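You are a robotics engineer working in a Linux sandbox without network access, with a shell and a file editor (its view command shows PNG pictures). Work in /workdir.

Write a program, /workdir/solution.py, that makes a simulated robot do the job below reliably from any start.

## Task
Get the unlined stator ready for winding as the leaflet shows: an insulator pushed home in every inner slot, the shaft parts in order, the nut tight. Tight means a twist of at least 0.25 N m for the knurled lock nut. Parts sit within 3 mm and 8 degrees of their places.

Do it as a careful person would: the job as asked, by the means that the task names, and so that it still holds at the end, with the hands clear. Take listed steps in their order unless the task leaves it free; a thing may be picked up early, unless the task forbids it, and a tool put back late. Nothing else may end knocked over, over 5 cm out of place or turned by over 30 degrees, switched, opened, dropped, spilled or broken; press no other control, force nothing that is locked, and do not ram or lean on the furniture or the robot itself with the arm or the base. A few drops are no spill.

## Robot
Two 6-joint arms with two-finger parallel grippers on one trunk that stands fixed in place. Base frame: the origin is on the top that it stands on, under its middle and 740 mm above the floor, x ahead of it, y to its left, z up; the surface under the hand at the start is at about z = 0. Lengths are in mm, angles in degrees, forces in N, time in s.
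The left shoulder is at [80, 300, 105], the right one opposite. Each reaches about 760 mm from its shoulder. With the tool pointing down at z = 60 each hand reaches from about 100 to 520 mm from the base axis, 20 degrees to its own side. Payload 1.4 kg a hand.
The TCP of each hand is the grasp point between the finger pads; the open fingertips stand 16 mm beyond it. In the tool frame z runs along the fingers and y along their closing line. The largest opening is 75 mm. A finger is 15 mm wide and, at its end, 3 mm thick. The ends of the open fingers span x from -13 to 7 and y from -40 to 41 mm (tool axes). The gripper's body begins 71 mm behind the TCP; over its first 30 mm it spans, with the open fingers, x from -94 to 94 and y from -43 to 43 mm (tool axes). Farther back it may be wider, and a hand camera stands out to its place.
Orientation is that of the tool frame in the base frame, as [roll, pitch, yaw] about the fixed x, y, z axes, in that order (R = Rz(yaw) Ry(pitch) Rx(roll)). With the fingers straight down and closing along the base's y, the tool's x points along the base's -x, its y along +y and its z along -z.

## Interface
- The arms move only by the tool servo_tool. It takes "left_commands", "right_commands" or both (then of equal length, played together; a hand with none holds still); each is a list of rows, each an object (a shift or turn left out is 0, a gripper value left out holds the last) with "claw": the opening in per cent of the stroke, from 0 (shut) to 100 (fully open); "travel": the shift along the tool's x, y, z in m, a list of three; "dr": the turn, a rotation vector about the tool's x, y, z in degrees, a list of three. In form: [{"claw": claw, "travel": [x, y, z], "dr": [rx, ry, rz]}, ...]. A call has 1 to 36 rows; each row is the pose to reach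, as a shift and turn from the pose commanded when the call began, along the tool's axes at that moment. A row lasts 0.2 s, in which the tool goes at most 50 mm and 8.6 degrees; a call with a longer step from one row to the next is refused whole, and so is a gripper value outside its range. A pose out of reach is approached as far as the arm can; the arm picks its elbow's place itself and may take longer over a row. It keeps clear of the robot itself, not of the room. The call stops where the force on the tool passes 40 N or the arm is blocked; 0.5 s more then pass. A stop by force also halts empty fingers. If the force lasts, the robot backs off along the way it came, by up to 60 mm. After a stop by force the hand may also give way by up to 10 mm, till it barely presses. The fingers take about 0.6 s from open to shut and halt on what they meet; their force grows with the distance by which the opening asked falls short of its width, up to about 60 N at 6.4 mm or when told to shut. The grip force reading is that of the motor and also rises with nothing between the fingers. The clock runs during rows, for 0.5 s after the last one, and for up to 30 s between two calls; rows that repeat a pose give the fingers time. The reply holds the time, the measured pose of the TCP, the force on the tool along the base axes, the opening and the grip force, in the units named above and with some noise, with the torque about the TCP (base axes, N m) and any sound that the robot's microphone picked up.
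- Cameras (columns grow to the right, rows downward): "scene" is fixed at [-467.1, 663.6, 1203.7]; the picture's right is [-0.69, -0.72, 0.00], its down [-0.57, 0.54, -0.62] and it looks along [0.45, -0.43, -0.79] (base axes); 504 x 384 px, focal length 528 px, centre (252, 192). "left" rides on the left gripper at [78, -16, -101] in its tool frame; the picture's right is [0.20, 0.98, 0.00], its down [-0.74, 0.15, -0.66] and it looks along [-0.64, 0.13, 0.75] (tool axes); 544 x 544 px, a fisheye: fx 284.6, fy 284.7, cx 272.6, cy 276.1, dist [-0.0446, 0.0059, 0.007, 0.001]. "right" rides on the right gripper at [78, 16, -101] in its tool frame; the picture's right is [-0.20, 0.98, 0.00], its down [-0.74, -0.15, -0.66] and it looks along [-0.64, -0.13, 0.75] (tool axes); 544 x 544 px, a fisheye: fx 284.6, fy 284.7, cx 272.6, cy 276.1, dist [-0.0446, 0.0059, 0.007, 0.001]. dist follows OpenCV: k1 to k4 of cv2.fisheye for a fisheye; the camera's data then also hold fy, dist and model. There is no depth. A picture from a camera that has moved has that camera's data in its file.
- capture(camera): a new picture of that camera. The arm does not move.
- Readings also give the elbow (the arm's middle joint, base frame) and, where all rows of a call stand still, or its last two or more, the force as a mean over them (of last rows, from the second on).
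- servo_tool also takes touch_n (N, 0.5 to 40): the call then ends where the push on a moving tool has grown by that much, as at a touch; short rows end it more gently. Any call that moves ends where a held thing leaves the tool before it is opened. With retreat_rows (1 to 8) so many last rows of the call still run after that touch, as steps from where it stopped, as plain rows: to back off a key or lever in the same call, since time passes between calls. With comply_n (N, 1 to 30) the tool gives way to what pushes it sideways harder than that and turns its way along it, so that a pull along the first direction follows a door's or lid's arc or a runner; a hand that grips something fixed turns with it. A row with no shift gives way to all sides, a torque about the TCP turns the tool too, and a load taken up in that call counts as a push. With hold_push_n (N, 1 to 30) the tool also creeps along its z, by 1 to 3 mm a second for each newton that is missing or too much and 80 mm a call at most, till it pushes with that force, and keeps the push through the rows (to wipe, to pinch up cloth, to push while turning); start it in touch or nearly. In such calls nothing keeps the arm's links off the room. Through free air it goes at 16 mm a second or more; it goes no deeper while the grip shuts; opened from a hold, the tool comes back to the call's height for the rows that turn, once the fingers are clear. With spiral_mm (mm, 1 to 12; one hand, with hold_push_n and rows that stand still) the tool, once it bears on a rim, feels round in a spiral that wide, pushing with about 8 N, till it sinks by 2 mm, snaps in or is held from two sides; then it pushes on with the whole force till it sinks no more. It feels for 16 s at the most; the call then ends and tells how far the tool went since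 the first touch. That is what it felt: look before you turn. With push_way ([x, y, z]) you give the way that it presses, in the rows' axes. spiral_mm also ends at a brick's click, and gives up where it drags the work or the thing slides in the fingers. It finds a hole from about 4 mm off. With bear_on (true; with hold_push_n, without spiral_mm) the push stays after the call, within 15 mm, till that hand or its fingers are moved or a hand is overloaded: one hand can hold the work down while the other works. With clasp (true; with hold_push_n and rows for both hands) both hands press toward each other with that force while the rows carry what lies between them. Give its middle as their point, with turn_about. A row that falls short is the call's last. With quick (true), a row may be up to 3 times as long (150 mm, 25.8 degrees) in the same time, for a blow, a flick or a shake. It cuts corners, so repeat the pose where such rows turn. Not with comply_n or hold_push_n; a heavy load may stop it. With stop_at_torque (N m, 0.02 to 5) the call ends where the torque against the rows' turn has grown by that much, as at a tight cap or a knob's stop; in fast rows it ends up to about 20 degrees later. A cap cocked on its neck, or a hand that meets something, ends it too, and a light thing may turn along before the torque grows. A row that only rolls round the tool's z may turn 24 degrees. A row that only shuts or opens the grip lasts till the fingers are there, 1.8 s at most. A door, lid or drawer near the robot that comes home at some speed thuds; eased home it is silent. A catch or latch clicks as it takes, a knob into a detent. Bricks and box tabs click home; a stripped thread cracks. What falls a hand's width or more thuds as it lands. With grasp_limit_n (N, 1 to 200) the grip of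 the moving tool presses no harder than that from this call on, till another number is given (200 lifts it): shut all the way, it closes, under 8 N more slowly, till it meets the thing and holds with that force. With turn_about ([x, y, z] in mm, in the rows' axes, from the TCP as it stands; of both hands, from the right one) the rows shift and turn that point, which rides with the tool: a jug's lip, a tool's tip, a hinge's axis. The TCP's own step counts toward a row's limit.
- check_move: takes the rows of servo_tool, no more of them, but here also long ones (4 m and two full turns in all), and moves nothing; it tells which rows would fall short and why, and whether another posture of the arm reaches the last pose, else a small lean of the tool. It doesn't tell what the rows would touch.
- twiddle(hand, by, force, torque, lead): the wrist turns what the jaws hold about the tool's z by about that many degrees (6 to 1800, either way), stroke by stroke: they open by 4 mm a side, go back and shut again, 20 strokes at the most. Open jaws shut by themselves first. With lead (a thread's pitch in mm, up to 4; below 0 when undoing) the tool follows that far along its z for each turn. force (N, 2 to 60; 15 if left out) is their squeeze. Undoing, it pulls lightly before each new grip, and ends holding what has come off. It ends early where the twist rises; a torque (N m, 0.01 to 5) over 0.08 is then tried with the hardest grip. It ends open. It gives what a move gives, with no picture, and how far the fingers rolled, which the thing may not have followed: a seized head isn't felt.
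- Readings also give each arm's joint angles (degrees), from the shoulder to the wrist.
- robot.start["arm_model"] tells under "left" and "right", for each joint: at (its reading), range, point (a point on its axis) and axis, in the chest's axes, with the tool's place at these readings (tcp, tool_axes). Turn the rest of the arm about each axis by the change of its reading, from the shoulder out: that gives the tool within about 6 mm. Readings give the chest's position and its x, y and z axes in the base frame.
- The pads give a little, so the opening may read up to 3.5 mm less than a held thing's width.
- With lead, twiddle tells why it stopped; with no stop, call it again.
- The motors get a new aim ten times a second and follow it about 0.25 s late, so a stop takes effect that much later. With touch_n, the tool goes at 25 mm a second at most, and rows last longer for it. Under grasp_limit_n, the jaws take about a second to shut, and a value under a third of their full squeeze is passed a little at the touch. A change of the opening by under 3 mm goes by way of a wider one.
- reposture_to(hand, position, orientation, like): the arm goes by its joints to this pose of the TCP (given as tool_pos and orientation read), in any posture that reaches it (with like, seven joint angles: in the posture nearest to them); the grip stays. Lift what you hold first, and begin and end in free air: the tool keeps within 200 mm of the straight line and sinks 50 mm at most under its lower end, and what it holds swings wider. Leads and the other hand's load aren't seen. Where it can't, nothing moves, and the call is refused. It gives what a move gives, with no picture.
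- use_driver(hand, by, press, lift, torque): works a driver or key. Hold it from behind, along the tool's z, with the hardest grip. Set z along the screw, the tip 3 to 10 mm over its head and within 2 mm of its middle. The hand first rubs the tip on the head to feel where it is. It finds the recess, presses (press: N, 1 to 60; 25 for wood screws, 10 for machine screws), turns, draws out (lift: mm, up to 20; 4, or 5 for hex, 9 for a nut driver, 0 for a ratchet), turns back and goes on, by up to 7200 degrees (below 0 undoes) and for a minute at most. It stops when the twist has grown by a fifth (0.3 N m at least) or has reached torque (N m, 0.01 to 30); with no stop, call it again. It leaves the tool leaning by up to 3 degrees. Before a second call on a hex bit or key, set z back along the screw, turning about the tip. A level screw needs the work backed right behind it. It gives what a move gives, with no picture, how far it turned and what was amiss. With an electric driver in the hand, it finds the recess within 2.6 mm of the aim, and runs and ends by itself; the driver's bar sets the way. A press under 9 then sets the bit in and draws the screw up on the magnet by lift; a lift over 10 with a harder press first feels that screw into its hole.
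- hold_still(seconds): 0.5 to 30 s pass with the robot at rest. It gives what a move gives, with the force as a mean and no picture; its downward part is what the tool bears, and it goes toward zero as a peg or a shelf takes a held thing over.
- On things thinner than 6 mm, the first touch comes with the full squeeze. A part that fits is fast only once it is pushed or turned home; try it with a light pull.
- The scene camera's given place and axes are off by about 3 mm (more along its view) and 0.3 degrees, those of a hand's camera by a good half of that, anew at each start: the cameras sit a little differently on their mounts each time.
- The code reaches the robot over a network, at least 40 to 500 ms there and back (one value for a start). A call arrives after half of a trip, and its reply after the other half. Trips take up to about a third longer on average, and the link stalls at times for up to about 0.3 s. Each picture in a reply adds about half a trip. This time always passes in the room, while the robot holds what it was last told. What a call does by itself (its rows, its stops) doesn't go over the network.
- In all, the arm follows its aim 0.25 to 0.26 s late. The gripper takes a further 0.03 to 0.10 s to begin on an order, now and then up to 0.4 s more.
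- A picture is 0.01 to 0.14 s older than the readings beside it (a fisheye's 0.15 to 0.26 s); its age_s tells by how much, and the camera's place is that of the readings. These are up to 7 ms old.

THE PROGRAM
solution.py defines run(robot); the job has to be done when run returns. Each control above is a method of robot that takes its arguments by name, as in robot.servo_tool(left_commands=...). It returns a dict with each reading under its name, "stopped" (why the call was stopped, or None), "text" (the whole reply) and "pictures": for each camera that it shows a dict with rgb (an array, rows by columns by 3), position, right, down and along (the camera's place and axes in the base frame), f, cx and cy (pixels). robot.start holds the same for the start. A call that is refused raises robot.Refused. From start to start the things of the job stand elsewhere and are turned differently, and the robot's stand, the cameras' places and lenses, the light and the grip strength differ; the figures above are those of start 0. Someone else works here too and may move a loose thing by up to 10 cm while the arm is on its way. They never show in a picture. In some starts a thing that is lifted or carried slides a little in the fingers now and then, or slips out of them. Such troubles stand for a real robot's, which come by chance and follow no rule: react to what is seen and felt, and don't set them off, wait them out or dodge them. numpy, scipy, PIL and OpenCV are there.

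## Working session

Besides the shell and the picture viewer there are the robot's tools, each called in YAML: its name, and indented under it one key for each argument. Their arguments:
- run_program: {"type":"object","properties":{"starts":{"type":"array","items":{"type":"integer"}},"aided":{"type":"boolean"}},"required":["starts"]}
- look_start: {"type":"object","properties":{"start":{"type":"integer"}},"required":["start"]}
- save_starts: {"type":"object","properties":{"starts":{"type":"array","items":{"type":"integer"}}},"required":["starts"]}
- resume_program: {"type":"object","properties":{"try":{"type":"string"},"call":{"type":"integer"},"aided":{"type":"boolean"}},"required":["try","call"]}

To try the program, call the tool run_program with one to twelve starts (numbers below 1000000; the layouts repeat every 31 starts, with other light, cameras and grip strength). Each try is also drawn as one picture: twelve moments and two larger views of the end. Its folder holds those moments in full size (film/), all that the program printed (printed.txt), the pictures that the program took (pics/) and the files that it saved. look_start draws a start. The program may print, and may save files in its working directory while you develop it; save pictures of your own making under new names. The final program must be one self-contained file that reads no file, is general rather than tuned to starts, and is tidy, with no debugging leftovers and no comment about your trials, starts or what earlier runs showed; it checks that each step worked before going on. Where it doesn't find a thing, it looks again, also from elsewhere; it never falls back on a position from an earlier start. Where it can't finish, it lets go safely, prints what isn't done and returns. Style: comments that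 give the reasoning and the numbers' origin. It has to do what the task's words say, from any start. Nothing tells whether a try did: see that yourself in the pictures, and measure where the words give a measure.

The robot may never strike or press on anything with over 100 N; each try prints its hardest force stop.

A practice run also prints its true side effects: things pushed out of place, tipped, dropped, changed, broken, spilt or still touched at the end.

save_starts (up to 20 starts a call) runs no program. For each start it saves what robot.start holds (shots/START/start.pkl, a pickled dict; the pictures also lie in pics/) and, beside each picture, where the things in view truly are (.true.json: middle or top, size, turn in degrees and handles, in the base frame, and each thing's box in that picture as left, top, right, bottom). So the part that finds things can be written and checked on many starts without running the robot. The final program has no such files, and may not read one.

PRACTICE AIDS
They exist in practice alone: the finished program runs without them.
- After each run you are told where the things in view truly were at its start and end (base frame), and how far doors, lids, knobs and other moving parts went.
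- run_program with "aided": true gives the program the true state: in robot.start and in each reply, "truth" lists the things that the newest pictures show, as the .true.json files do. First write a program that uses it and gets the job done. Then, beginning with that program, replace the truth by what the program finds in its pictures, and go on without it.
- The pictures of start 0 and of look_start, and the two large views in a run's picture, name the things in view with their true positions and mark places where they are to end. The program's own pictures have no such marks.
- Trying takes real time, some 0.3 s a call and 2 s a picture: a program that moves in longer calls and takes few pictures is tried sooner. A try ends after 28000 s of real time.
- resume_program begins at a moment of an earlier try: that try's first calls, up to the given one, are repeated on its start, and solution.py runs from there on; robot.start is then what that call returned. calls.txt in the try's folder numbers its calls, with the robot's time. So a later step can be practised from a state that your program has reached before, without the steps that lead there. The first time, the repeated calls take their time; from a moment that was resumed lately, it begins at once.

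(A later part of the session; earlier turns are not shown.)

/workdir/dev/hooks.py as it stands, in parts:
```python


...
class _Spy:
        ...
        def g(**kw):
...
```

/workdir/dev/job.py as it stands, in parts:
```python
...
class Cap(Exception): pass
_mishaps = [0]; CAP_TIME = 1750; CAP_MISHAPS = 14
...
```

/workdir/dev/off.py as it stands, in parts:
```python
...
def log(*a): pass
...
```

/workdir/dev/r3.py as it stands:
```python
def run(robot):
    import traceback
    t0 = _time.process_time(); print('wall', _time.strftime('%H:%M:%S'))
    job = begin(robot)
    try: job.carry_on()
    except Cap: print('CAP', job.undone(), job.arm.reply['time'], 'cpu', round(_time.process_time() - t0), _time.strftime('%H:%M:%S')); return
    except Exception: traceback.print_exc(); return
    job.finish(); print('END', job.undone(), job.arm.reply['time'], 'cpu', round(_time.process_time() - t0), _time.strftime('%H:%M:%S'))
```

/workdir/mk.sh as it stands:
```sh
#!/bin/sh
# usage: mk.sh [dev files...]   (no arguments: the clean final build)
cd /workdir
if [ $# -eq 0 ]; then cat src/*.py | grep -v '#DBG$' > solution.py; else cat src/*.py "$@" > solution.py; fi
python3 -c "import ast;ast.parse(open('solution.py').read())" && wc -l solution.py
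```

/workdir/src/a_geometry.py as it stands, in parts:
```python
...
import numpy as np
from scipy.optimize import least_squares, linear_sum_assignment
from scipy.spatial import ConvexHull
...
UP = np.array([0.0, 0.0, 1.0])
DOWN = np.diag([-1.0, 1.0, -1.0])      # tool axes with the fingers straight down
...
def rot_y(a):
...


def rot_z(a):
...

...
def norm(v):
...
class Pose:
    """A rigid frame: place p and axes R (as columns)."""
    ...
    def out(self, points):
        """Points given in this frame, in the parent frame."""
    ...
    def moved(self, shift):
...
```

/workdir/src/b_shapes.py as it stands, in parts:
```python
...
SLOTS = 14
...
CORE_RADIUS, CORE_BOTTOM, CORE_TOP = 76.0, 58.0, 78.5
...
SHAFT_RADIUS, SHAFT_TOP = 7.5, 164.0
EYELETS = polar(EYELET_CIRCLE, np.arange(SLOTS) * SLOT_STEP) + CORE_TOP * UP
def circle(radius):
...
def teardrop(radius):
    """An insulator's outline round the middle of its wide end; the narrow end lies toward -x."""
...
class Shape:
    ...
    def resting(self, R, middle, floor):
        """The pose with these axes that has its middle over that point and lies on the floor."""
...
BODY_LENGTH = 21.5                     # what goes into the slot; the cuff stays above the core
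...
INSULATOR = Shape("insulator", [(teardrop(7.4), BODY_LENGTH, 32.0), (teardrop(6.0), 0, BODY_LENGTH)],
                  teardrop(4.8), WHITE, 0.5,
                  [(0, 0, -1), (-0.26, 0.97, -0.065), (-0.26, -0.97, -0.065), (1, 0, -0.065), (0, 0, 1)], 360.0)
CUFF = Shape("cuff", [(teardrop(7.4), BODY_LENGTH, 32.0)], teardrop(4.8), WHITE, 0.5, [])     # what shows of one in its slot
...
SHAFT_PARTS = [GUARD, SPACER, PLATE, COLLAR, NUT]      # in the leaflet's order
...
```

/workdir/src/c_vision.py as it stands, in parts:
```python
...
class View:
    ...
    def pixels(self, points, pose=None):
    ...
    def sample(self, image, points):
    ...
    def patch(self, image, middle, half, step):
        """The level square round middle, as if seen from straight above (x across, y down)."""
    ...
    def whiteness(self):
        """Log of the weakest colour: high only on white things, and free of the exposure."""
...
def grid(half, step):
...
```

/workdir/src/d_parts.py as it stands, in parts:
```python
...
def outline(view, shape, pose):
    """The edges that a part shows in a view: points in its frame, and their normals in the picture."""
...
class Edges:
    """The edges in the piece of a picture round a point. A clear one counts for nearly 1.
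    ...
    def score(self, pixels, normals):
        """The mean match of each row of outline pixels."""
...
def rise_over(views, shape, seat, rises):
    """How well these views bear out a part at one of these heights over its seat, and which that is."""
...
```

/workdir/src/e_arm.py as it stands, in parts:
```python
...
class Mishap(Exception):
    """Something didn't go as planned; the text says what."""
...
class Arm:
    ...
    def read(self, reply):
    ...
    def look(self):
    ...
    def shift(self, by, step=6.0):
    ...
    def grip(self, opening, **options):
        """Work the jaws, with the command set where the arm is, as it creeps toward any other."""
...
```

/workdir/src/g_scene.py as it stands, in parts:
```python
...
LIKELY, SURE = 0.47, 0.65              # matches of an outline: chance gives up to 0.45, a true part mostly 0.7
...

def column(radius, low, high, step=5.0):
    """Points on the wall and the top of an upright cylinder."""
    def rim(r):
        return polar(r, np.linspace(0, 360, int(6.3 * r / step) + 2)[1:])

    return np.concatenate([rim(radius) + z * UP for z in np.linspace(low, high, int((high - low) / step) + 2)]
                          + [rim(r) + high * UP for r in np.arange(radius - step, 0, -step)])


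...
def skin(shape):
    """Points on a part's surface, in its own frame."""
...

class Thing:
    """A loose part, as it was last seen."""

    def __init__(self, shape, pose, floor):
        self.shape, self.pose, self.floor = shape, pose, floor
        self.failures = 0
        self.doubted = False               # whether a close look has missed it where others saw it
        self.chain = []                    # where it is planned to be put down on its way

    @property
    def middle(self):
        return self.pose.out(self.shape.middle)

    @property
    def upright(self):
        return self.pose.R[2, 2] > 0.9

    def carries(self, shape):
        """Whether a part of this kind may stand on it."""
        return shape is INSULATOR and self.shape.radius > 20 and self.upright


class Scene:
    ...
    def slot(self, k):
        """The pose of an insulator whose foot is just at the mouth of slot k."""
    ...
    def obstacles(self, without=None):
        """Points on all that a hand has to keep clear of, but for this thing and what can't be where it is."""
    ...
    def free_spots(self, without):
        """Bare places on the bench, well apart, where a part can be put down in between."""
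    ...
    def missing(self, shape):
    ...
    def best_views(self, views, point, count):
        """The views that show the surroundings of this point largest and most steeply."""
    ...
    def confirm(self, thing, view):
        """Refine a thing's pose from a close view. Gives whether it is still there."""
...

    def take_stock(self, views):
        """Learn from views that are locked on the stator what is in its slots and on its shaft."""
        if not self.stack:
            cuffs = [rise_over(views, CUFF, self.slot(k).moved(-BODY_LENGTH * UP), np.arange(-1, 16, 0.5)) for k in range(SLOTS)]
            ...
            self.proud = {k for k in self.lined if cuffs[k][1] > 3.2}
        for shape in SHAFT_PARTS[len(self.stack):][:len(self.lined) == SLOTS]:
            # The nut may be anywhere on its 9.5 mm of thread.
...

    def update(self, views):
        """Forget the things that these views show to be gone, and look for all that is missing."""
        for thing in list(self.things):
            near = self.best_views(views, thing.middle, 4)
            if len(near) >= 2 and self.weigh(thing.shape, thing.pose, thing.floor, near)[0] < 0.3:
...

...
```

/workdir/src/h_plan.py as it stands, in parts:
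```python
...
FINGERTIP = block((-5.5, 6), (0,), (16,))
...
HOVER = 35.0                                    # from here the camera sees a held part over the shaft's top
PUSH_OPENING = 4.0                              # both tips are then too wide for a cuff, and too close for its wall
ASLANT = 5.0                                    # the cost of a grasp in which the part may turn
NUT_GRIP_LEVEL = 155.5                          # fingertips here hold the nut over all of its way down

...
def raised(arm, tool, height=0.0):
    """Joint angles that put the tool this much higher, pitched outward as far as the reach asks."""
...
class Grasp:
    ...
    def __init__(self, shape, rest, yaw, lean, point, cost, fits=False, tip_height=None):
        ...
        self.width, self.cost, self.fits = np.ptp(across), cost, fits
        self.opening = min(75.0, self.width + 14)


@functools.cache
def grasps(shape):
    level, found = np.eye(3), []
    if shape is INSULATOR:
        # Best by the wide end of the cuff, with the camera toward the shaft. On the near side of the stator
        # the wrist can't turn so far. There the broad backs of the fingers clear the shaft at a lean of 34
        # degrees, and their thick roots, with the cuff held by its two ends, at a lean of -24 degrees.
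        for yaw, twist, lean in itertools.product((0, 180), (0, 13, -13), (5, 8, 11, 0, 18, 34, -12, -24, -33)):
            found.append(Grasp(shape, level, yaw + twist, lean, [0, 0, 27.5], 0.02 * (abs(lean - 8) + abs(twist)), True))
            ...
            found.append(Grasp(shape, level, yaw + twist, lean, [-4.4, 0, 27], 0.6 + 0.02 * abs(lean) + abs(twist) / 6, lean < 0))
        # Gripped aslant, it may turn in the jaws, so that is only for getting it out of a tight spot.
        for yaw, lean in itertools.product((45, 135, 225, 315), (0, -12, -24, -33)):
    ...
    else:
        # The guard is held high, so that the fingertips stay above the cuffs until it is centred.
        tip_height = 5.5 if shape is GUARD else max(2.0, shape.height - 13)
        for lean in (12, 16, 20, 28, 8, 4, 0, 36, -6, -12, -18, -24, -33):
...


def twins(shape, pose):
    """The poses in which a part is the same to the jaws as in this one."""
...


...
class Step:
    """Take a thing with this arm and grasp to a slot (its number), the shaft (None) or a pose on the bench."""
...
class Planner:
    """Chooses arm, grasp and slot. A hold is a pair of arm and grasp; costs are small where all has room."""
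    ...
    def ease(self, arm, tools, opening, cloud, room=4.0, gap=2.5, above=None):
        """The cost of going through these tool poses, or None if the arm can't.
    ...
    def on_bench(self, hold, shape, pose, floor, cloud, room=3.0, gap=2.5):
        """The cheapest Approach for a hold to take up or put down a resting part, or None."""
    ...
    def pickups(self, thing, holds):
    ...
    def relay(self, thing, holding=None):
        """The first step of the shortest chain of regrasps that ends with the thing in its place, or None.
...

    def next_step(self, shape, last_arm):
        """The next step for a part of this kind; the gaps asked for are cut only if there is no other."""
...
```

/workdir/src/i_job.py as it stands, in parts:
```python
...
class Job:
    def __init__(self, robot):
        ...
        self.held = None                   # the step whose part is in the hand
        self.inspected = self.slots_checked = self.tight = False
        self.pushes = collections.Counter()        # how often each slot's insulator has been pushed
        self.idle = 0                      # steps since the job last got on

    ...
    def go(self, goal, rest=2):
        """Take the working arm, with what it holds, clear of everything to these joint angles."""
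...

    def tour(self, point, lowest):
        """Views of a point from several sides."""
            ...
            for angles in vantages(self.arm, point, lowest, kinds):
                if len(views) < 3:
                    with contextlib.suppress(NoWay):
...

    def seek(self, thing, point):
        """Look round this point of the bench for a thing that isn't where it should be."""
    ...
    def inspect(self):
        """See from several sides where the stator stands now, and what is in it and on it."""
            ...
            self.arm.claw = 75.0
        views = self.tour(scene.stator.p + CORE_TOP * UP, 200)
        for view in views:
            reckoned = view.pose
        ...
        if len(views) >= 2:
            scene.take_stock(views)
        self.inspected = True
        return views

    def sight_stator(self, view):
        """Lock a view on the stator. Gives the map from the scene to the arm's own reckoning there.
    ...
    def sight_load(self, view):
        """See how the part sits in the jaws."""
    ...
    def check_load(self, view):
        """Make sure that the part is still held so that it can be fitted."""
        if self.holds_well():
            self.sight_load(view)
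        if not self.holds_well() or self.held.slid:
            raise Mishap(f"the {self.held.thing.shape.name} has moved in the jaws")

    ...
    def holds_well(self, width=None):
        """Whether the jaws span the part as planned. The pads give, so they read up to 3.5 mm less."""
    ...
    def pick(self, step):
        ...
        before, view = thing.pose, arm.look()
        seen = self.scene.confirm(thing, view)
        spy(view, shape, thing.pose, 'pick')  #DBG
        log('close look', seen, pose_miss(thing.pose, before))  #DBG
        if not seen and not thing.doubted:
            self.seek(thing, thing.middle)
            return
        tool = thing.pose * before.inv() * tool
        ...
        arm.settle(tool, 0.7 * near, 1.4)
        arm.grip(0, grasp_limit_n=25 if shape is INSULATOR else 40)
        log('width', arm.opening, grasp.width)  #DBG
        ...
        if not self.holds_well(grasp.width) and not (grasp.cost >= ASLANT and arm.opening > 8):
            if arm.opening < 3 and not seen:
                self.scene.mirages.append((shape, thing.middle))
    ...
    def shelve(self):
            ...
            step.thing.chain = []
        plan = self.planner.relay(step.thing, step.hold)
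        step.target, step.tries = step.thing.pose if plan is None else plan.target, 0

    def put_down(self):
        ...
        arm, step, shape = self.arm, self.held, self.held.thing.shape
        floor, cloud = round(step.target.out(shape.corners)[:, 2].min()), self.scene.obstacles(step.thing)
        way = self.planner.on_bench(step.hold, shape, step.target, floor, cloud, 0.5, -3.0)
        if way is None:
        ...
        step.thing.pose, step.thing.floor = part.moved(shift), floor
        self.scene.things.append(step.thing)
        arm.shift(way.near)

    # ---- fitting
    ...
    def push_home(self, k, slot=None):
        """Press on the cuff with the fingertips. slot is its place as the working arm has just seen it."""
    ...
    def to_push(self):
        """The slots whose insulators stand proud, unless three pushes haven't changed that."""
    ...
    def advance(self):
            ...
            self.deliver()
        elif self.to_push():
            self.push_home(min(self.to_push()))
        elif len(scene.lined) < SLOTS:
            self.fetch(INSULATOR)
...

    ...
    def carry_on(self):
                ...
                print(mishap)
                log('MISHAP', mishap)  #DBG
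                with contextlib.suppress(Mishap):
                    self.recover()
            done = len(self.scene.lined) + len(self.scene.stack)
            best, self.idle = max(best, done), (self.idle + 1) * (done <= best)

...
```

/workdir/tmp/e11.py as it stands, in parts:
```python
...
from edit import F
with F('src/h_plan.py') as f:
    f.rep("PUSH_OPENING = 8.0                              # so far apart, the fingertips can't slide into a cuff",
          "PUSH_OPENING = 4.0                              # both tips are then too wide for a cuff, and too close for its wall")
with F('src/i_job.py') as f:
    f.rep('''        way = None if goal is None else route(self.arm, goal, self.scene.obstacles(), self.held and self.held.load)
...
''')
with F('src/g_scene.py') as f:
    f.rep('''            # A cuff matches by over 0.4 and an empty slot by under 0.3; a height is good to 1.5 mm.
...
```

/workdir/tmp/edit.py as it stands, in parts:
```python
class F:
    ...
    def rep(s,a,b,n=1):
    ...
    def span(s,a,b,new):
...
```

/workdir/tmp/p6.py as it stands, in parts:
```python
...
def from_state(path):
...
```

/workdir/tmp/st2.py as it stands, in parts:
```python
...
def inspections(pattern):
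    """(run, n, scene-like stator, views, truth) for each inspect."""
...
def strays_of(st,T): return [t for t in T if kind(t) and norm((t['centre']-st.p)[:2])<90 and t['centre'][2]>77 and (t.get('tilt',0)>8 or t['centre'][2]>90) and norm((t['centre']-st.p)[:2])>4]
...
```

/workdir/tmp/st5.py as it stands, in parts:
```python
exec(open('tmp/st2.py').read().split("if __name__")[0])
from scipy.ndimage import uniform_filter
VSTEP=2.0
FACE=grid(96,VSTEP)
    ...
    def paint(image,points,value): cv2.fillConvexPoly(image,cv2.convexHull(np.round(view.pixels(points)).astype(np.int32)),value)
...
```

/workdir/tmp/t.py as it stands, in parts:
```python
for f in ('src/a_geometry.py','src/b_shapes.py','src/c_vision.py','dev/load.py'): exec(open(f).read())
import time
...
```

View /workdir/tmp/a.png

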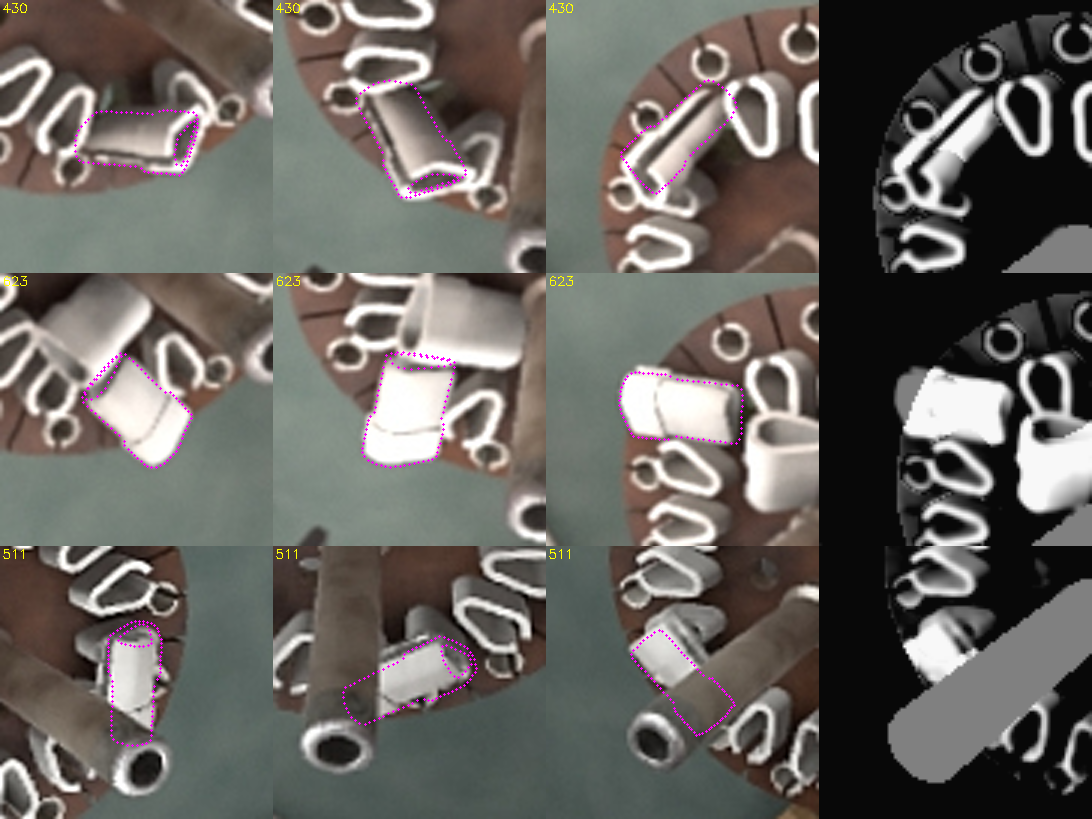

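```bash
cd /workdir; cp -r src src_bak5; cat > tmp/e12.py <<'EOF'
import sys; sys.path.insert(0,'tmp'); from edit import F
with F('src/a_geometry.py') as f:
    f.rep("from scipy.optimize import","from scipy.ndimage import uniform_filter\nfrom scipy.optimize import")
with F('src/g_scene.py') as f:
    f.rep('''def column(radius, low''','''def paint(image, pixels, value):
    """Fill the convex hull of these pixels."""
    cv2.fillConvexPoly(image, cv2.convexHull(np.round(pixels[:, :2]).astype(np.int32)), value)


def column(radius, low''')
    f.rep('''

class Thing:''','''TUMBLES = Rotation.random(1200, random_state=0).as_matrix()       # all ways to be turned, about 20 degrees apart
INNARDS = np.concatenate([np.r_[teardrop(5.0)[::4], [[-5, 0, 0]]] + z * UP for z in (3, 12, 20, 29)]) - INSULATOR.middle


class Thing:''')
    f.rep('''    def carries(self, shape):''','''    @property
    def astray(self):
        """Whether it has fallen on the stator."""
        return self.floor >= CORE_TOP

    def carries(self, shape):''')
    f.span('''    def take_stock(self, views):''','''        for shape in SHAFT_PARTS[len(self.stack):]''','''    def undue_white(self, view, lined):
        """For each pixel of a view that is locked on the stator, how much whiter it is than the stator
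        with these slots lined would mostly be there, on a scale from its dark face to a cuff's rim."""
        white = cv2.GaussianBlur(view.whiteness(), (0, 0), 0.7)
        dark, bright = np.percentile(view.patch(white, self.stator.p + CORE_TOP * UP, 52, 1.0), (25, 98))
        due, cuff = np.ones_like(white), CUFF.corners - BODY_LENGTH * UP
        for points, value in [(self.stator.out(circle(CORE_RADIUS - 2) + CORE_TOP * UP), 0.4)] \\
                + [(self.stator.out(eyelet + circle(7.0)), 0.65) for eyelet in EYELETS] \\
                + [(self.slot(k).out(1.08 * cuff), 0.7) for k in lined]:
            paint(due, view.pixels(points), value)
        undue = np.clip(np.minimum((white - dark) / (bright - dark), 1) - due, -0.3, 0.3)
        paint(undue, view.pixels(self.stator.out(column(SHAFT_RADIUS + 1.5, CORE_TOP, SHAFT_TOP))), 0)
        return undue

    def find_stray(self, views, lined):
        """How well these views bear out an insulator that has fallen on the stator, and its pose.

        It may lie any way round, so each turn is let down on the stator's relief near the whitest places.
        """
        relief, corner = np.zeros((241, 241), np.float32), self.stator.p - 120
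        for points, top in [(self.stator.out(circle(CORE_RADIUS)), CORE_TOP), (self.stator.out(circle(SHAFT_RADIUS)), SHAFT_TOP)] \\
                + [(self.slot(k).out(teardrop(7.0)), CORE_TOP + (10.5 if k in lined else -8)) for k in range(SLOTS)]:
            paint(relief, points - corner, top)
        undue = [self.undue_white(view, lined) for view in views]

        def height(points):
            return relief[tuple(np.round(points - corner).astype(int)[..., axis] for axis in (1, 0))]

        def surplus(points):
            return np.mean([view.sample(image, points) for view, image in zip(views, undue)], 0)

        voxels = np.array([self.stator.p + grid(CORE_RADIUS, 2.0) + z * UP for z in range(84, 102, 2)])
        promise = np.where((voxels[..., 2] > height(voxels) + 4) & (height(voxels) > 0), uniform_filter(surplus(voxels), (3, 8, 8)), 0)
        found = [(0.0, None)]
        while promise.max() > 0.05 and len(found) < 3 * len(TUMBLES):
            peak = voxels[np.unravel_index(promise.argmax(), promise.shape)]
            promise[np.linalg.norm((voxels - peak)[..., :2], axis=-1) < 18] = 0
            edges = [Edges(view, INSULATOR, peak, 1.2, 25) for view in views]
            for R in TUMBLES:
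                middles, hull = (peak + grid(10, 2.0)).reshape(-1, 3), (skin(INSULATOR) - INSULATOR.middle) @ R.T
                middles[:, 2] = (height(middles[:, None] + hull) - hull[:, 2]).max(1)
                # The lower a pose, the likelier it is that a fall ends in it.
                scores = 2 * surplus(middles[:, None] + INNARDS @ R.T).mean(1) - 0.008 * abs(middles[:, 2] - 84)
                pose = Pose(peak - R @ INSULATOR.middle, R)
                for view, edge in zip(views, edges):
                    points, normals = outline(view, INSULATOR, pose)
                    slides = view.pixels(middles) - view.pixels(peak)
                    scores += edge.score(view.pixels(pose.out(points))[None] + slides[:, None], normals) / len(views)
                found.append((scores.max(), pose.moved(middles[scores.argmax()] - peak)))
        return max(found, key=lambda f: f[0])

    def count_cuffs(self, views, in_hand):
        """Learn which slots are lined. If an insulator is unaccounted for, see whether it lies on the stator."""
        cuffs = [rise_over(views, CUFF, self.slot(k).moved(-BODY_LENGTH * UP), np.arange(-1, 16, 0.5)) for k in range(SLOTS)]
        log('cuffs', np.array(cuffs).T * [[10], [1]])  #DBG
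        # A cuff mostly matches by over 0.5, and an empty slot by under 0.35, or under 0.23 low down.
        # Seen from one side only, a height may be out by 3 mm.
        lined = {k for k, (match, rise) in enumerate(cuffs) if match > (0.24 if k in self.lined and rise < 3.2 else 0.38)}
        proud = {k for k in lined if cuffs[k][1] > 3.2}
        self.things = [thing for thing in self.things if not thing.astray]
        if not in_hand and (self.missing(INSULATOR) > 0 or self.lined - lined):
            match, pose = self.find_stray(views, self.lined | (lined - proud))
            log('stray?', match, pose and pose.out(INSULATOR.middle), pose and pose.R[2, 2])  #DBG
            if match > LIKELY:
                # It may hide a cuff or pass for one, so the count has to wait until it is gone.
                self.things.append(Thing(INSULATOR, pose, CORE_TOP))
                lined, proud = self.lined, set()
        self.lined, self.proud = lined, proud

    def take_stock(self, views, in_hand):
        """Learn from views that are locked on the stator what is in its slots and on its shaft."""
        if not self.stack:
            self.count_cuffs(views, in_hand)
''')
    f.rep('''        for thing in list(self.things):
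            near = self.best_views(views, thing.middle, 4)''','''        for thing in [thing for thing in self.things if not thing.astray]:
            near = self.best_views(views, thing.middle, 4)''')
with F('src/h_plan.py') as f:
    f.rep('''ASLANT = 5.0                                    # the cost of a grasp in which the part may turn
''','')
    f.rep('''        self.opening = min(75.0, self.width + 14)
''','''        self.opening = min(75.0, self.width + 14)


class Makeshift(Grasp):
    """A grasp on an insulator in just this pose, in which it may well turn. It only serves to get it out of there."""

    def __init__(self, pose, yaw, lean, along, higher):
        super().__init__(INSULATOR, pose.R, yaw, lean, INSULATOR.middle + along * UP + higher * pose.R[2], 0.0)
        # The jaws span least where they meet it squarely.
        self.cost = 0.2 * self.width + 0.015 * abs(lean) + 0.05 * abs(along) + 0.3 * higher
''')
    f.span('''        # Gripped aslant, it may turn''','''    else:
        # The guard is held high''','')
    f.rep('''def twins(shape, pose):''','''@functools.lru_cache(4)
def makeshifts(pose):
    return [Makeshift(pose, *way) for way in itertools.product(range(0, 360, 15), (0, 18, 35, -18, -33), (0, 9, -9), (0, 2.5, 5))]


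def twins(shape, pose):''')
    f.span('''    def next_step(self, shape, last_arm):''',None,'''    def rescue(self, thing, holding=None):
        """A step that gets an insulator out of an odd pose or a tight spot and onto a free one, or None.

        It is let go 4 mm over the bench, as nearly upright or lying as the hand can turn it.
        """
        cloud, spots = self.scene.obstacles(thing), self.scene.free_spots(thing)
        holds = {holding: 0.0} if holding else self.pickups(thing, itertools.product(self.arms, makeshifts(thing.pose)))
        for arm, grasp in sorted(holds, key=holds.get):
            # Nothing else may be caught as the jaws close.
            if not holding and self.ease(arm, [thing.pose * grasp.tool], grasp.width - 2, cloud, 0.0, 1 - self.daring) is None:
                continue
            costs = {}
            for spot, yaw, lean in itertools.product(spots, range(0, 360, 45), (0, 20, 42, -20, -33)):
                stage = INSULATOR.resting(rot_z(yaw) @ rot_y(-lean) @ DOWN @ grasp.tool.R.T, spot, 4.0)
                tilt = math.degrees(math.acos(np.clip(stage.R[2, 2], -1, 1)))
                if tilt < 125 and (way := self.on_bench((arm, grasp), INSULATOR, stage, 0.0, cloud, 6.0, 3.5)):
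                    costs[stage] = way.cost + 0.06 * min(tilt, abs(tilt - 90)) + 0.002 * norm(spot - thing.middle)
            if costs:
                return Step(thing, arm, grasp, min(costs, key=costs.get))
        return None

    def next_step(self, shape, last_arm):
        """The next step for a part of this kind; the gaps asked for are cut only if there is no other."""
        things = sorted((t for t in self.scene.things if t.shape is shape), key=lambda t: (t.failures, not t.upright))
        plans = [(self.rescue, thing) for thing in things if thing.astray] \\
            or [(self.direct, things, last_arm)] + list(itertools.product([self.relay] + [self.rescue] * (shape is INSULATOR), things))
        for self.daring, (plan, *args) in itertools.product((0.0, 2.5, 5.0), plans):
            if (step := plan(*args)) is not None:
                return step
        return None
''')
with F('src/i_job.py') as f:
    f.rep('''        self.inspected = self.slots_checked = self.tight = False
''','''        self.inspected = self.slots_checked = self.tight = False
        self.disturbed = False             # whether a hand has been among the cuffs for a fallen insulator
''')
    f.rep('''    def tour(self, point, lowest):''','''    def tour(self, point, lowest, count=3):''')
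    f.rep("if len(views) < 3:","if len(views) < count:")
    f.rep('''        views = self.tour(scene.stator.p + CORE_TOP * UP, 200)
''','''        unaccounted = self.held is None and scene.missing(INSULATOR) + self.disturbed > 0
        views = self.tour(scene.stator.p + CORE_TOP * UP, 200, 6 if unaccounted else 3)
''')
    f.rep('''            scene.take_stock(views)
        self.inspected = True''','''            scene.take_stock(views, self.held is not None)
        self.inspected, self.disturbed = True, False''')
    f.rep('''        seen = self.scene.confirm(thing, view)
''','''        if thing.astray:
            # Among the cuffs, one view tells less than the inspection has.
            thing.pose, self.disturbed = self.sight_stator(view) * thing.pose, True
        seen = thing.astray or self.scene.confirm(thing, view)
''')
    f.span('''        arm.grip(0, grasp_limit_n=25 if shape is INSULATOR else 40)''','''            if arm.opening < 3 and not seen:''','''        makeshift = isinstance(grasp, Makeshift)
        if makeshift:
            # Closing slowly lets the part turn square to the jaws, where a fast grip may squeeze it out.
            arm.grip(0, grasp_limit_n=4)
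        arm.grip(0, grasp_limit_n=25 if shape is INSULATOR else 40)
        log('width', arm.opening, grasp.width)  #DBG
        if not (arm.opening > 8 if makeshift else self.holds_well(grasp.width)):
''')
    f.rep('''            self.seek(thing, thing.middle)
            raise Mishap(f"the jaws didn't close''','''            if not thing.astray:
                self.seek(thing, thing.middle)
            raise Mishap(f"the jaws didn't close''')
    f.rep('''        plan = self.planner.relay(step.thing, step.hold)
''','''        plan = (self.planner.rescue if isinstance(step.grasp, Makeshift) else self.planner.relay)(step.thing, step.hold)
''')
    f.rep('''        floor, cloud = round(step.target.out(shape.corners)[:, 2].min()), self.scene.obstacles(step.thing)
''','''        makeshift, cloud = isinstance(step.grasp, Makeshift), self.scene.obstacles(step.thing)
        floor = 0 if makeshift else round(step.target.out(shape.corners)[:, 2].min())
''')
    f.rep('''        if self.holds_well():
            self.sight_load(arm.look())
        tool = part''','''        if self.holds_well() and not makeshift:
            self.sight_load(arm.look())
        tool = part''')
    f.rep('''        self.scene.things.append(step.thing)
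        arm.shift(way.near)
''','''        self.scene.things += [step.thing] * (not makeshift)
        arm.shift(way.near)
        if makeshift:
            self.seek(step.thing, step.thing.middle)
''')
    f.rep('''        elif self.to_push():
            self.push_home(min(self.to_push()))
        elif len(scene.lined) < SLOTS:''','''        elif self.disturbed:
            self.inspect()
        elif self.to_push():
            self.push_home(min(self.to_push()))
        elif len(scene.lined) < SLOTS or any(thing.astray for thing in scene.things):''')
    f.rep('''                log('MISHAP', mishap)  #DBG
''','''                log('MISHAP', mishap)  #DBG
                # A move that was given up before it began has cost little, and rules out only one of many holds.
                self.idle -= 0.6 * isinstance(mishap, NoWay)
''')
EOF
python3 tmp/e12.py; sed -n '/def seek/,/def look_everywhere/p' src/i_job.py; cat tmp/edit.py; cat tmp/p7.py; sed -n 1,60p tmp/p1.py
```

```text
    def seek(self, thing, point):
        """Look round this point of the bench for a thing that isn't where it should be."""
        scene, self.arm.claw = self.scene, 75.0
        views, known = self.tour(point * [1, 1, 0], 105), thing in scene.things
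        if known:
            if len(scene.best_views(views, thing.middle, 2)) < 2:
                # Its place is hidden from here, so nothing speaks against what was seen before.
                thing.doubted = True
                return
            scene.things.remove(thing)
        others = list(scene.things)
        scene.update(views)
        found = min((new for new in scene.things if new.shape is thing.shape and new not in others),
                    key=lambda new: norm(new.middle - point), default=None)
        thing.doubted = found is not None and norm(found.middle - thing.middle) < 8
        if known and not thing.doubted:
            scene.shun(thing.middle)
            scene.mirages += [(thing.shape, thing.middle)] * (found is None)
        if found is not None:
            log('found', found.shape.name, found.middle, found.pose.R[2, 2], found.floor, found.match)  #DBG
            # It keeps its record, so that what has failed with it isn't tried again and again.
            thing.pose, thing.floor = found.pose, found.floor
            scene.things[scene.things.index(found)] = thing

    def look_everywhere(self):
class F:
    def __init__(s,path): s.path='/workdir/'+path; s.s=open(s.path).read()
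    def rep(s,a,b,n=1):
        assert s.s.count(a)==n,(s.s.count(a),a)
        s.s=s.s.replace(a,b); return s
    def span(s,a,b,new):
        i=s.s.index(a); j=len(s.s) if b is None else s.s.index(b,i)
        s.s=s.s[:i]+new+s.s[j:]; return s
    def __enter__(s): return s
    def __exit__(s,t,*a):
        if t is None: open(s.path,'w').write(s.s)
exec(open('tmp/p6.py').read().split("if __name__=='__main__':\n  runs")[0])
for r in sys.argv[1:]:
    print('start'+r); dry(*from_state('tmp/st_%s.pkl'%r)); sys.stdout.flush()
exec(open('dev/off.py').read())
def dry(arms,sc,verbose=True):
    pl=Planner(sc,arms);last=arms[0];t0=time.time();log=[]
    for a in arms: a.q=PARK.copy()
    for shape in [INSULATOR]+SHAFT_PARTS:
        for n in range(40):
            if not any(t.shape is shape for t in sc.things): break
            st=pl.next_step(shape,last)
            if st is None: log.append('STUCK %s %s'%(shape.name,[(t.middle.round(),t.upright) for t in sc.things if t.shape is shape]));sc.things=[t for t in sc.things if t.shape is not shape];break
            a=last=st.arm;th=st.thing;cloud=sc.obstacles(th)
            c,tool,near,far=pl.on_bench((a,st.grasp),shape,th.pose,th.floor,cloud,3,2.5-pl.daring)
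            a.opening=st.grasp.opening;up=overlook(a,tool.moved(far),a.opening,cloud);r=route(a,a.angles,up,sc.obstacles()) if up is not None else None
            flag=('' if r else ' NOROUTE1')+(' DARING' if pl.daring else '')
            a.q=a.reading_for(up if up is not None else PARK);g=raised(a,tool.moved(far));flag+='' if route(a,a.angles,g,sc.obstacles()) else ' NOROUTE0';a.q=a.reading_for(a.solve(tool.moved(near)));a.opening=st.grasp.width
            sc.things.remove(th)
            load=Solids([st.grasp.tool.into(block(*zip(shape.corners.min(0),shape.corners.max(0))))])
            if isinstance(st.target,Pose):
                w=pl.on_bench((a,st.grasp),shape,st.target,0,cloud,0.5,-3);g=raised(a,w.tool.moved(w.far));tg='bench(%d,%d,%s)'%(*st.target.p[:2],'up' if st.target.R[2,2]>.9 else 'lying')
            elif st.target is None:
                cs=pl.on_shaft(a,st.grasp.tool,shape,np.arange(14)*SLOT_STEP);k=min(cs,key=cs.get);g=a.solve(sc.stator*Pose(184*UP,rot_z(k))*st.grasp.tool);tg='shaft[%d]'%len(cs)
            else: g=raised(a,sc.slot(st.target).moved(HOVER*UP)*st.grasp.tool);tg='s%d'%st.target
            r=route(a,a.angles,g,sc.obstacles(),load);flag+='' if r else ' NOROUTE2'
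            a.q=a.reading_for(g)
            if isinstance(st.target,Pose): th.pose,th.floor=st.target,0.0;sc.things.append(th)
            elif st.target is None: sc.stack.append(shape)
            else:
                sc.lined.add(st.target); pa,home=pl.push_hold(st.target,a)
                if pa is None: flag+=' NOPUSH'
                else:
                    ang=(sc.slot(st.target)*home).apart(a.tool)[1]
                    if pa is not a or ang>25: flag+=' push%s%d'%('' if pa is a else 'OTHER',ang)
            R=st.grasp.tool.R
            log.append('%s%s%d/%d>%s c%.1f%s'%(shape.name[0],a.name[0].upper(),heading(-R[:,0]),round(math.degrees(math.asin(R[2,0]*-1))),tg,c,flag))
    print('  %.0fs'%(time.time()-t0),len(log),' | '.join(log))
if __name__=='__main__':
  for run in RUNS[int(sys.argv[1])::2]:
    arms,stator,views,truth=rebuild(run);print(run[-7:]);dry(arms,scene_of(run,stator))
```

```bash
cd /workdir; python3 - <<'EOF'
import sys; sys.path.insert(0,'tmp'); from edit import F
with F('src/i_job.py') as f:
    f.rep("        self.scene.things += [step.thing] * (not makeshift)\n","        self.scene.things.append(step.thing)\n")
EOF
cat > dev/r4.py <<'EOF'
# ---- dev: staged drops on the stator, to practise the recovery ----
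_rng = np.random.default_rng(5); _drops = [0]; _diag = [0]
_line_slot, _next_step, _makeshifts = Job.line_slot, Planner.next_step, makeshifts
def _dropping(self):
    if len(self.scene.lined) < 7 or _drops[0] >= 7: return _line_slot(self)
    _drops[0] += 1; step = self.held
    off = np.r_[_rng.uniform(-14, 14, 2), HOVER + _rng.choice([0, 0, 25])]
    self.go(raised(self.arm, self.scene.slot(step.target).moved(off) * step.tool, 45), 1)
    self.go(raised(self.arm, self.scene.slot(step.target).moved(off) * step.tool), 1)
    print('STAGED DROP', _drops[0], step.target, off); _mishaps[0] = 0
    self.arm.grip(26)
    raise Mishap('staged drop')
def _diagonal(self, shape, last_arm):
    global makeshifts
    if _drops[0] >= 7 and not any(t.astray for t in self.scene.things): raise Cap()
    if _diag[0] < 2:
        _diag[0] += 1; self.daring = 0.0
        thing = min((t for t in self.scene.things if t.shape is INSULATOR and t.upright and t.floor == 0), key=lambda t: t.failures)
        makeshifts = lambda pose: [g for g in _makeshifts(pose) if 18.5 < g.width < 21.3 and abs(g.tool.R[2, 2]) < 0.97]
        step = self.rescue(thing); makeshifts = _makeshifts
        if step: print('DIAGONAL', step.grasp.width); return step
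    return _next_step(self, shape, last_arm)
Job.line_slot, Planner.next_step = _dropping, _diagonal
CAP_TIME = 2300
EOF
cat > tmp/q4.py <<'EOF'
exec(open('tmp/p6.py').read().split("if __name__=='__main__':\n  runs")[0])
np.set_printoptions(suppress=True, precision=1, linewidth=200)
def show(pl,arms):
    t0=time.time(); st=pl.next_step(INSULATOR,arms[0])
    if st is None: print('none',time.time()-t0); return
    tool=st.thing.pose*st.grasp.tool
    print(type(st.grasp).__name__,st.arm.name,'daring',pl.daring,'width %.1f cost %.1f'%(st.grasp.width,st.grasp.cost),'tips',tool.out(FINGERTIP)[:,2].min().round(1),'lean %d'%math.degrees(math.acos(-tool.R[2,2])),st.target.p,'tilt %d'%math.degrees(math.acos(st.target.R[2,2])),'%.1fs'%(time.time()-t0))
arms,sc=from_state('runs/028_start57/state_897.pkl'); print([(t.middle,t.pose.R[2,2]) for t in sc.things if t.shape is INSULATOR]); show(Planner(sc,arms),arms)
exec(open('tmp/st2.py').read().split("if __name__")[0].split('\n',1)[1])
for run,n,st,views,T in inspections('027_start5[36]'):
    if n not in (430,623,511): continue
    f=max((f for f in glob.glob('runs/%s/state_*.pkl'%run) if int(f.split('_')[-1][:-4])<=n),key=lambda f:int(f.split('_')[-1][:-4]))
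    arms,sc=from_state(f); sc.things=[t for t in sc.things if t.shape is not INSULATOR]; t0=time.time(); sc.take_stock(views,False); print(run,n,len(sc.lined),[(t.middle,t.pose.R[2,2].round(2)) for t in sc.things if t.astray],[t['centre'] for t in strays_of(st,T)],'%.1fs'%(time.time()-t0))
    show(Planner(sc,arms),arms)
EOF
export OMP_NUM_THREADS=1; python3 tmp/q4.py
```

```text
[(array([271.7, 226.9,  16. ]), np.float64(-1.0))]
Makeshift left daring 0.0 width 15.2 cost 3.8 tips 19.5 lean 18 [303.8 290.4  26.4] tilt 120 5.8s
027_start53 430 10 [(array([287.4,  39.4,  89.2]), np.float64(0.72))] [[288.0, 42.0, 92.0]] 11.9s
Makeshift right daring 0.0 width 14.8 cost 3.7 tips 88.2 lean 18 [288.7 -29.3  22.7] tilt 94 2.7s
027_start53 623 13 [(array([273.4,  67.4,  93.6]), np.float64(0.53))] [[275.0, 68.0, 90.0], [294.0, 33.0, 84.0]] 24.3s
Makeshift left daring 0.0 width 21.0 cost 4.6 tips 93.4 lean 0 [406.  163.9  17.3] tilt 91 2.3s
027_start56 511 13 [(array([311.5, 423.6,  98.2]), np.float64(0.06))] [[311.0, 424.0, 95.0]] 12.2s
Makeshift left daring 0.0 width 20.4 cost 4.5 tips 92.7 lean 0 [411.8 504.   15.5] tilt 86 2.0s
```

```bash
cd /workdir; ./mk.sh dev/hooks.py dev/job.py dev/r4.py dev/r3.py
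```

```text
2595 solution.py
```

run_program:
  starts: [42,56]
  aided: true

```text
start 42: the program ran to its end; ended at 1449 s after 783 calls; force stops 0; side effects: none; picture: runs/029_start42/film.png
truly, at the start (base frame, mm): slot insulator middle [312.0, 526.0, 16.0], turned 51.0 degrees; slot insulator middle [171.0, 479.0, 16.0], turned 32.0 degrees; slot insulator middle [231.0, 456.0, 28.0], turned 0.0 degrees; slot insulator middle [267.0, 438.0, 16.0], turned -127.0 degrees; slot insulator middle [160.0, 396.0, 16.0], turned -165.0 degrees; slot insulator middle [292.0, 355.0, 16.0], turned -42.0 degrees; slot insulator middle [395.0, 316.0, 16.0], turned -36.0 degrees; slot insulator middle [178.0, 299.0, 16.0], turned 138.0 degrees; slot insulator middle [163.0, -14.0, 16.0], turned -145.0 degrees; slot insulator middle [231.0, -42.0, 28.0], turned 0.0 degrees; slot insulator middle [231.0, -76.0, 28.0], turned 0.0 degrees; slot insulator middle [282.0, -94.0, 16.0], turned -33.0 degrees; slot insulator middle [170.0, -181.0, 16.0], turned -143.0 degrees; red hub guard middle [245.0, 593.0, 6.0], turned 16.0 degrees; brass shaft spacer middle [109.0, 564.0, 17.0], turned -74.0 degrees; green index plate middle [334.0, -166.0, 5.0], turned 119.0 degrees
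truly, at the end (base frame, mm): slot insulator middle [265.0, 148.0, 73.0], turned -116.0 degrees; slot insulator middle [371.0, 47.0, 6.0], turned -32.0 degrees; slot insulator middle [330.0, 179.0, 73.0], turned -13.0 degrees; slot insulator middle [145.0, 76.0, 16.0], turned -50.0 degrees; slot insulator middle [160.0, 396.0, 16.0], turned -165.0 degrees; slot insulator middle [321.0, 161.0, 73.0], turned -39.0 degrees; slot insulator middle [417.0, 245.0, 16.0], turned 38.0 degrees; slot insulator middle [178.0, 299.0, 16.0], turned 138.0 degrees; slot insulator middle [285.0, 143.0, 73.0], turned -89.0 degrees; slot insulator middle [305.0, 148.0, 73.0], turned -65.0 degrees; slot insulator middle [305.0, 231.0, 73.0], turned 63.0 degrees; slot insulator middle [330.0, 224.0, 84.0], turned 3.0 degrees; slot insulator middle [330.0, 199.0, 73.0], turned 13.0 degrees; red hub guard middle [245.0, 593.0, 6.0], turned 16.0 degrees; brass shaft spacer middle [109.0, 564.0, 17.0], turned -74.0 degrees; green index plate middle [334.0, -166.0, 5.0], turned 119.0 degrees
ttle 1.2 [ 0.   0.6 -0.8  0.7  0.2 -0.1] [-0.1 -0.   0.  -0.3 -0.1 -0. ]
    727 width 0.4 34.68
the jaws didn't close on the insulator
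    729 MISHAP the jaws didn't close on the insulator
    745 inspect 5 [[-0.  -1.2 -0.4]
 [ 0.2 -0.6 -0.2]
 [ 0.1  0.1 -0.3]
 [ 0.4  0.7 -0.2]
 [-0.2 -0.3 -0.3]]
    745 cuffs [[ 6.7  3.2  8.9  2.3  0.8  0.6  0.9  0.9  2.1  9.   7.7  7.6  7.5  5.3]
 [-0.5 11.5  0.  14.5 13.  13.   7.   8.  14.  -0.5 -0.5 -0.5 -0.5 -0.5]]
    745 stray? 1.1 [332.4 223.3  85.3] 0.03
STEP n=745 t=1330 insulator [332.4 223.3  85.3] lying left yaw -14 lean 88 -> ('bench', array([337.5, 324.4,  10.7]), 'lying')
    748 lock 11 [ 0.  -0.7  0.3]
    748 close look True [ 0.3 -0.9  0.4  0.  -0.1 -0.3]
    750 settle 7.31 [ 0.1  0.7  0.9 -1.   0.4  0.2] [-0.1  0.1 -0.1 -0.2 -0.  -0.1]
    751 settle 3.63 [ 0.   0.3  0.2  0.2  0.4 -0.1] [-0.   0.5  0.4 -0.8  0.2  0.1]
    752 settle 6.61 [ 0.1  0.6  0.9 -1.   0.3 -0.1] [-0.   0.7  0.5 -0.7  0.4  0. ]
    753 settle 6.43 [ 0.1  0.9  0.5 -0.7  0.4  0.3] [ 0.1  1.   1.  -1.   0.6 -0.1]
    754 settle 6.58 [ 0.1  0.6  0.8 -1.3  0.1  0.4] [ 0.1  1.   1.  -1.   0.8  0.1]
something is in the left hand's way
    754 MISHAP something is in the left hand's way
    770 inspect 5 [[-0.2 -1.3 -0.4]
 [ 0.1 -0.5 -0.3]
 [ 0.   0.6 -0.2]
 [ 0.2 -0.2 -0.3]
 [-0.2 -0.3 -0.3]]
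    770 cuffs [[ 6.5  3.2  8.8  2.3  0.9  0.6  1.   0.8  2.   9.   7.6  7.7  7.3  5.2]
 [-1.  11.5  0.  13.5 15.5 15.5 15.5  7.5 13.  -0.5 -0.5  0.  -0.5 -0.5]]
    770 stray? 1.1 [332.4 223.3  85.3] 0.03
STEP n=770 t=1398 insulator [332.4 223.3  85.3] lying left yaw -14 lean 88 -> ('bench', array([337.5, 324.4,  10.7]), 'lying')
    773 lock 10 [ 0.  -0.6  0.2]
    773 close look True [ 0.2 -0.8  0.1 -0.1 -0.1 -0.3]
    775 settle 7.47 [ 0.1  0.8  0.9 -1.   0.3 -0. ] [-0.1  0.1 -0.1 -0.2 -0.  -0.1]
    776 settle 4.62 [ 0.1  0.1 -0.2  1.2  0.6  0.1] [-0.   0.6  0.4 -0.8  0.2 -0.1]
    777 settle 6.74 [ 0.2  0.7  0.8 -1.1  0.2  0.1] [ 0.   0.6  0.3 -0.1  0.5  0. ]
    778 settle 6.61 [-0.1  0.7  0.8 -1.1  0.   0.1] [ 0.1  1.   0.8 -0.7  0.7  0.1]
    779 settle 7.04 [ 0.2  0.8  0.7 -1.2  0.5  0.3] [ 0.1  1.   1.  -1.   0.7  0.1]
something is in the left hand's way
    779 MISHAP something is in the left hand's way
END ['line 7 of the slots', 'push the insulators home', 'put on the red hub guard', 'put on the brass spacer', 'put on the green index plate', 'put on the black collar', 'put on the lock nut', 'tighten the nut'] 1449.0 cpu 244 09:10:44

start 56: the program ran to its end; ended at 1092 s after 715 calls; force stops 0; side effects: none; picture: runs/029_start56/film.png
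truly, at the start (base frame, mm): slot insulator middle [366.0, 726.0, 16.0], turned -7.0 degrees; slot insulator middle [376.0, 685.0, 16.0], turned -154.0 degrees; slot insulator middle [173.0, 646.0, 16.0], turned -99.0 degrees; slot insulator middle [282.0, 654.0, 28.0], turned -13.0 degrees; slot insulator middle [274.0, 621.0, 28.0], turned -13.0 degrees; slot insulator middle [137.0, 503.0, 16.0], turned 0.0 degrees; slot insulator middle [165.0, 426.0, 16.0], turned -20.0 degrees; slot insulator middle [406.0, 390.0, 16.0], turned 126.0 degrees; slot insulator middle [353.0, 195.0, 26.0], turned -1.0 degrees; slot insulator middle [240.0, 212.0, 28.0], turned -136.0 degrees; slot insulator middle [231.0, 158.0, 28.0], turned 0.0 degrees; slot insulator middle [231.0, 124.0, 28.0], turned 0.0 degrees; slot insulator middle [275.0, 80.0, 16.0], turned 17.0 degrees; slot insulator middle [300.0, -13.0, 16.0], turned 145.0 degrees; red hub guard middle [66.0, 645.0, 6.0], turned 178.0 degrees; brass shaft spacer middle [29.0, 450.0, 17.0], turned 64.0 degrees
truly, at the end (base frame, mm): slot insulator middle [387.0, 298.0, 6.0], turned 179.0 degrees; slot insulator middle [318.0, 413.0, 94.0], turned 40.0 degrees; slot insulator middle [308.0, 276.0, 16.0], turned 149.0 degrees; slot insulator middle [330.0, 400.0, 73.0], turned 13.0 degrees; slot insulator middle [265.0, 431.0, 73.0], turned 116.0 degrees; slot insulator middle [330.0, 380.0, 73.0], turned -12.0 degrees; slot insulator middle [373.0, 442.0, 6.0], turned 112.0 degrees; slot insulator middle [336.0, 431.0, 94.0], turned 36.0 degrees; slot insulator middle [321.0, 362.0, 73.0], turned -39.0 degrees; slot insulator middle [259.0, 331.0, 94.0], turned -113.0 degrees; slot insulator middle [305.0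, 431.0, 73.0], turned 63.0 degrees; slot insulator middle [305.0, 349.0, 73.0], turned -63.0 degrees; slot insulator middle [285.0, 436.0, 73.0], turned 90.0 degrees; red hub guard middle [66.0, 645.0, 6.0], turned 178.0 degrees; brass shaft spacer middle [29.0, 450.0, 17.0], turned 64.0 degrees; green index plate middle [373.0, 198.0, 5.0], turned -8.0 degrees
5 15.5 15.5 15.5  0.5 14.   0.   0.5  0. ]]
    596 stray? 0.82 [255.5 407.   94.9] 0.99
STEP n=596 t=898 insulator [255.5 407.   94.9] up left yaw 172 lean 6 -> ('bench', array([198.3, 491.1,   4.7]), 'up')
    599 lock 13 [-0.1 -0.2  0.7]
    599 close look True [-0.1 -0.2  0.6  0.2 -0.2 -0. ]
    601 settle 1.36 [-0.2 -0.4  0.4 -0.3  0.1 -0.1] [-0.   0.2 -0.3  0.2 -0.1  0. ]
    603 width 13.9 16.7
    608 settle 1.34 [ 0.3 -0.  -0.1 -0.1  0.2  0.2] [-0.1  0.1 -0.2  0.2 -0.1  0. ]
    609 put down [-0.2  0.5 -2.3 -0.1 -0.   0.3]
    621 found insulator [201.3 494.6  16. ] 1.0 0.0 0.85
    636 inspect 5 [[ 0.1 -0.2 -0. ]
 [ 0.  -0.3 -0. ]
 [ 0.2 -0.3 -0.1]
 [-0.2 -0.1 -0.1]
 [-0.1  0.4  0. ]]
    636 cuffs [[ 6.3  3.   7.9  7.8  8.9  2.2  1.1  1.   1.   1.4  2.   8.5  7.4  7.7]
 [ 0.  14.  -0.5 -0.5 -0.5 15.   6.5 15.5 15.5 -0.5 14.   0.   0.5  0. ]]
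STEP n=636 t=966 insulator [201.3 494.6  16. ] up left yaw 0 lean 0 -> 1
    639 match 0.85
    639 close look True [-0.1  0.4  0.   0.   0.  -2. ]
    641 settle 1.65 [-0.2  0.1 -0.3  0.1  0.1 -0.1] [ 0.   0.1 -0.2  0.1 -0.   0. ]
    642 settle 0.87 [-0.  -0.2  0.1  0.1  0.  -0. ] [-0.1  0.2 -0.4  0.2  0.   0. ]
    643 width 14.3 14.8
STAGED DROP 6 1 [13.3 11.1 35. ]
staged drop
    649 MISHAP staged drop
    667 inspect 5 [[ 0.2 -0.4 -0.1]
 [-0.1 -0.2  0. ]
 [-0.1  0.2 -0. ]
 [-0.2 -0.1 -0.1]
 [-0.3  0.2  0.1]]
    667 cuffs [[ 6.2  3.3  7.9  7.8  8.9  2.1  1.2  1.   1.1  1.4  1.9  8.5  7.2  7.7]
 [ 0.  13.5 -0.5 -0.5 -0.5 15.   7.  15.5 15.5 -0.5 14.   0.   0.5  0. ]]
    667 stray? 0.0 None None
    676 found insulator [244.1 270.7  11.4] 0.06 0.0 0.48
STEP n=676 t=1025 insulator [164.7 424.5  16. ] up left yaw 90 lean 33 -> 1
    679 match 0.89
    679 close look True [-0.3 -0.4  0.   0.   0.  -0.4]
    681 settle 0.82 [-0.   0.   0.2 -0.2  0.  -0. ] [-0.1  0.2 -0.4  0.2  0.   0. ]
    682 width 22.2 23.6
STAGED DROP 7 1 [ 9.6 -3.  35. ]
staged drop
    688 MISHAP staged drop
    706 inspect 5 [[ 0.3  0.3 -0. ]
 [-0.2 -0.1 -0. ]
 [-0.3  0.1 -0.1]
 [-0.3 -0.1 -0. ]
 [-0.2  0.2  0.1]]
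    706 cuffs [[ 6.2  3.5  8.   7.8  8.9  2.   1.1  1.   1.   1.4  1.9  8.5  7.4  7.8]
 [ 0.  14.  -0.5 -0.5 -0.5 14.5  6.  15.5 15.5 -0.5 14.   0.   0.5  0. ]]
    706 stray? 0.0 None None
CAP ['line 7 of the slots', 'push the insulators home', 'put on the red hub guard', 'put on the brass spacer', 'put on the green index plate', 'put on the black collar', 'put on the lock nut', 'tighten the nut'] 1092.2 cpu 165 09:01:23
```

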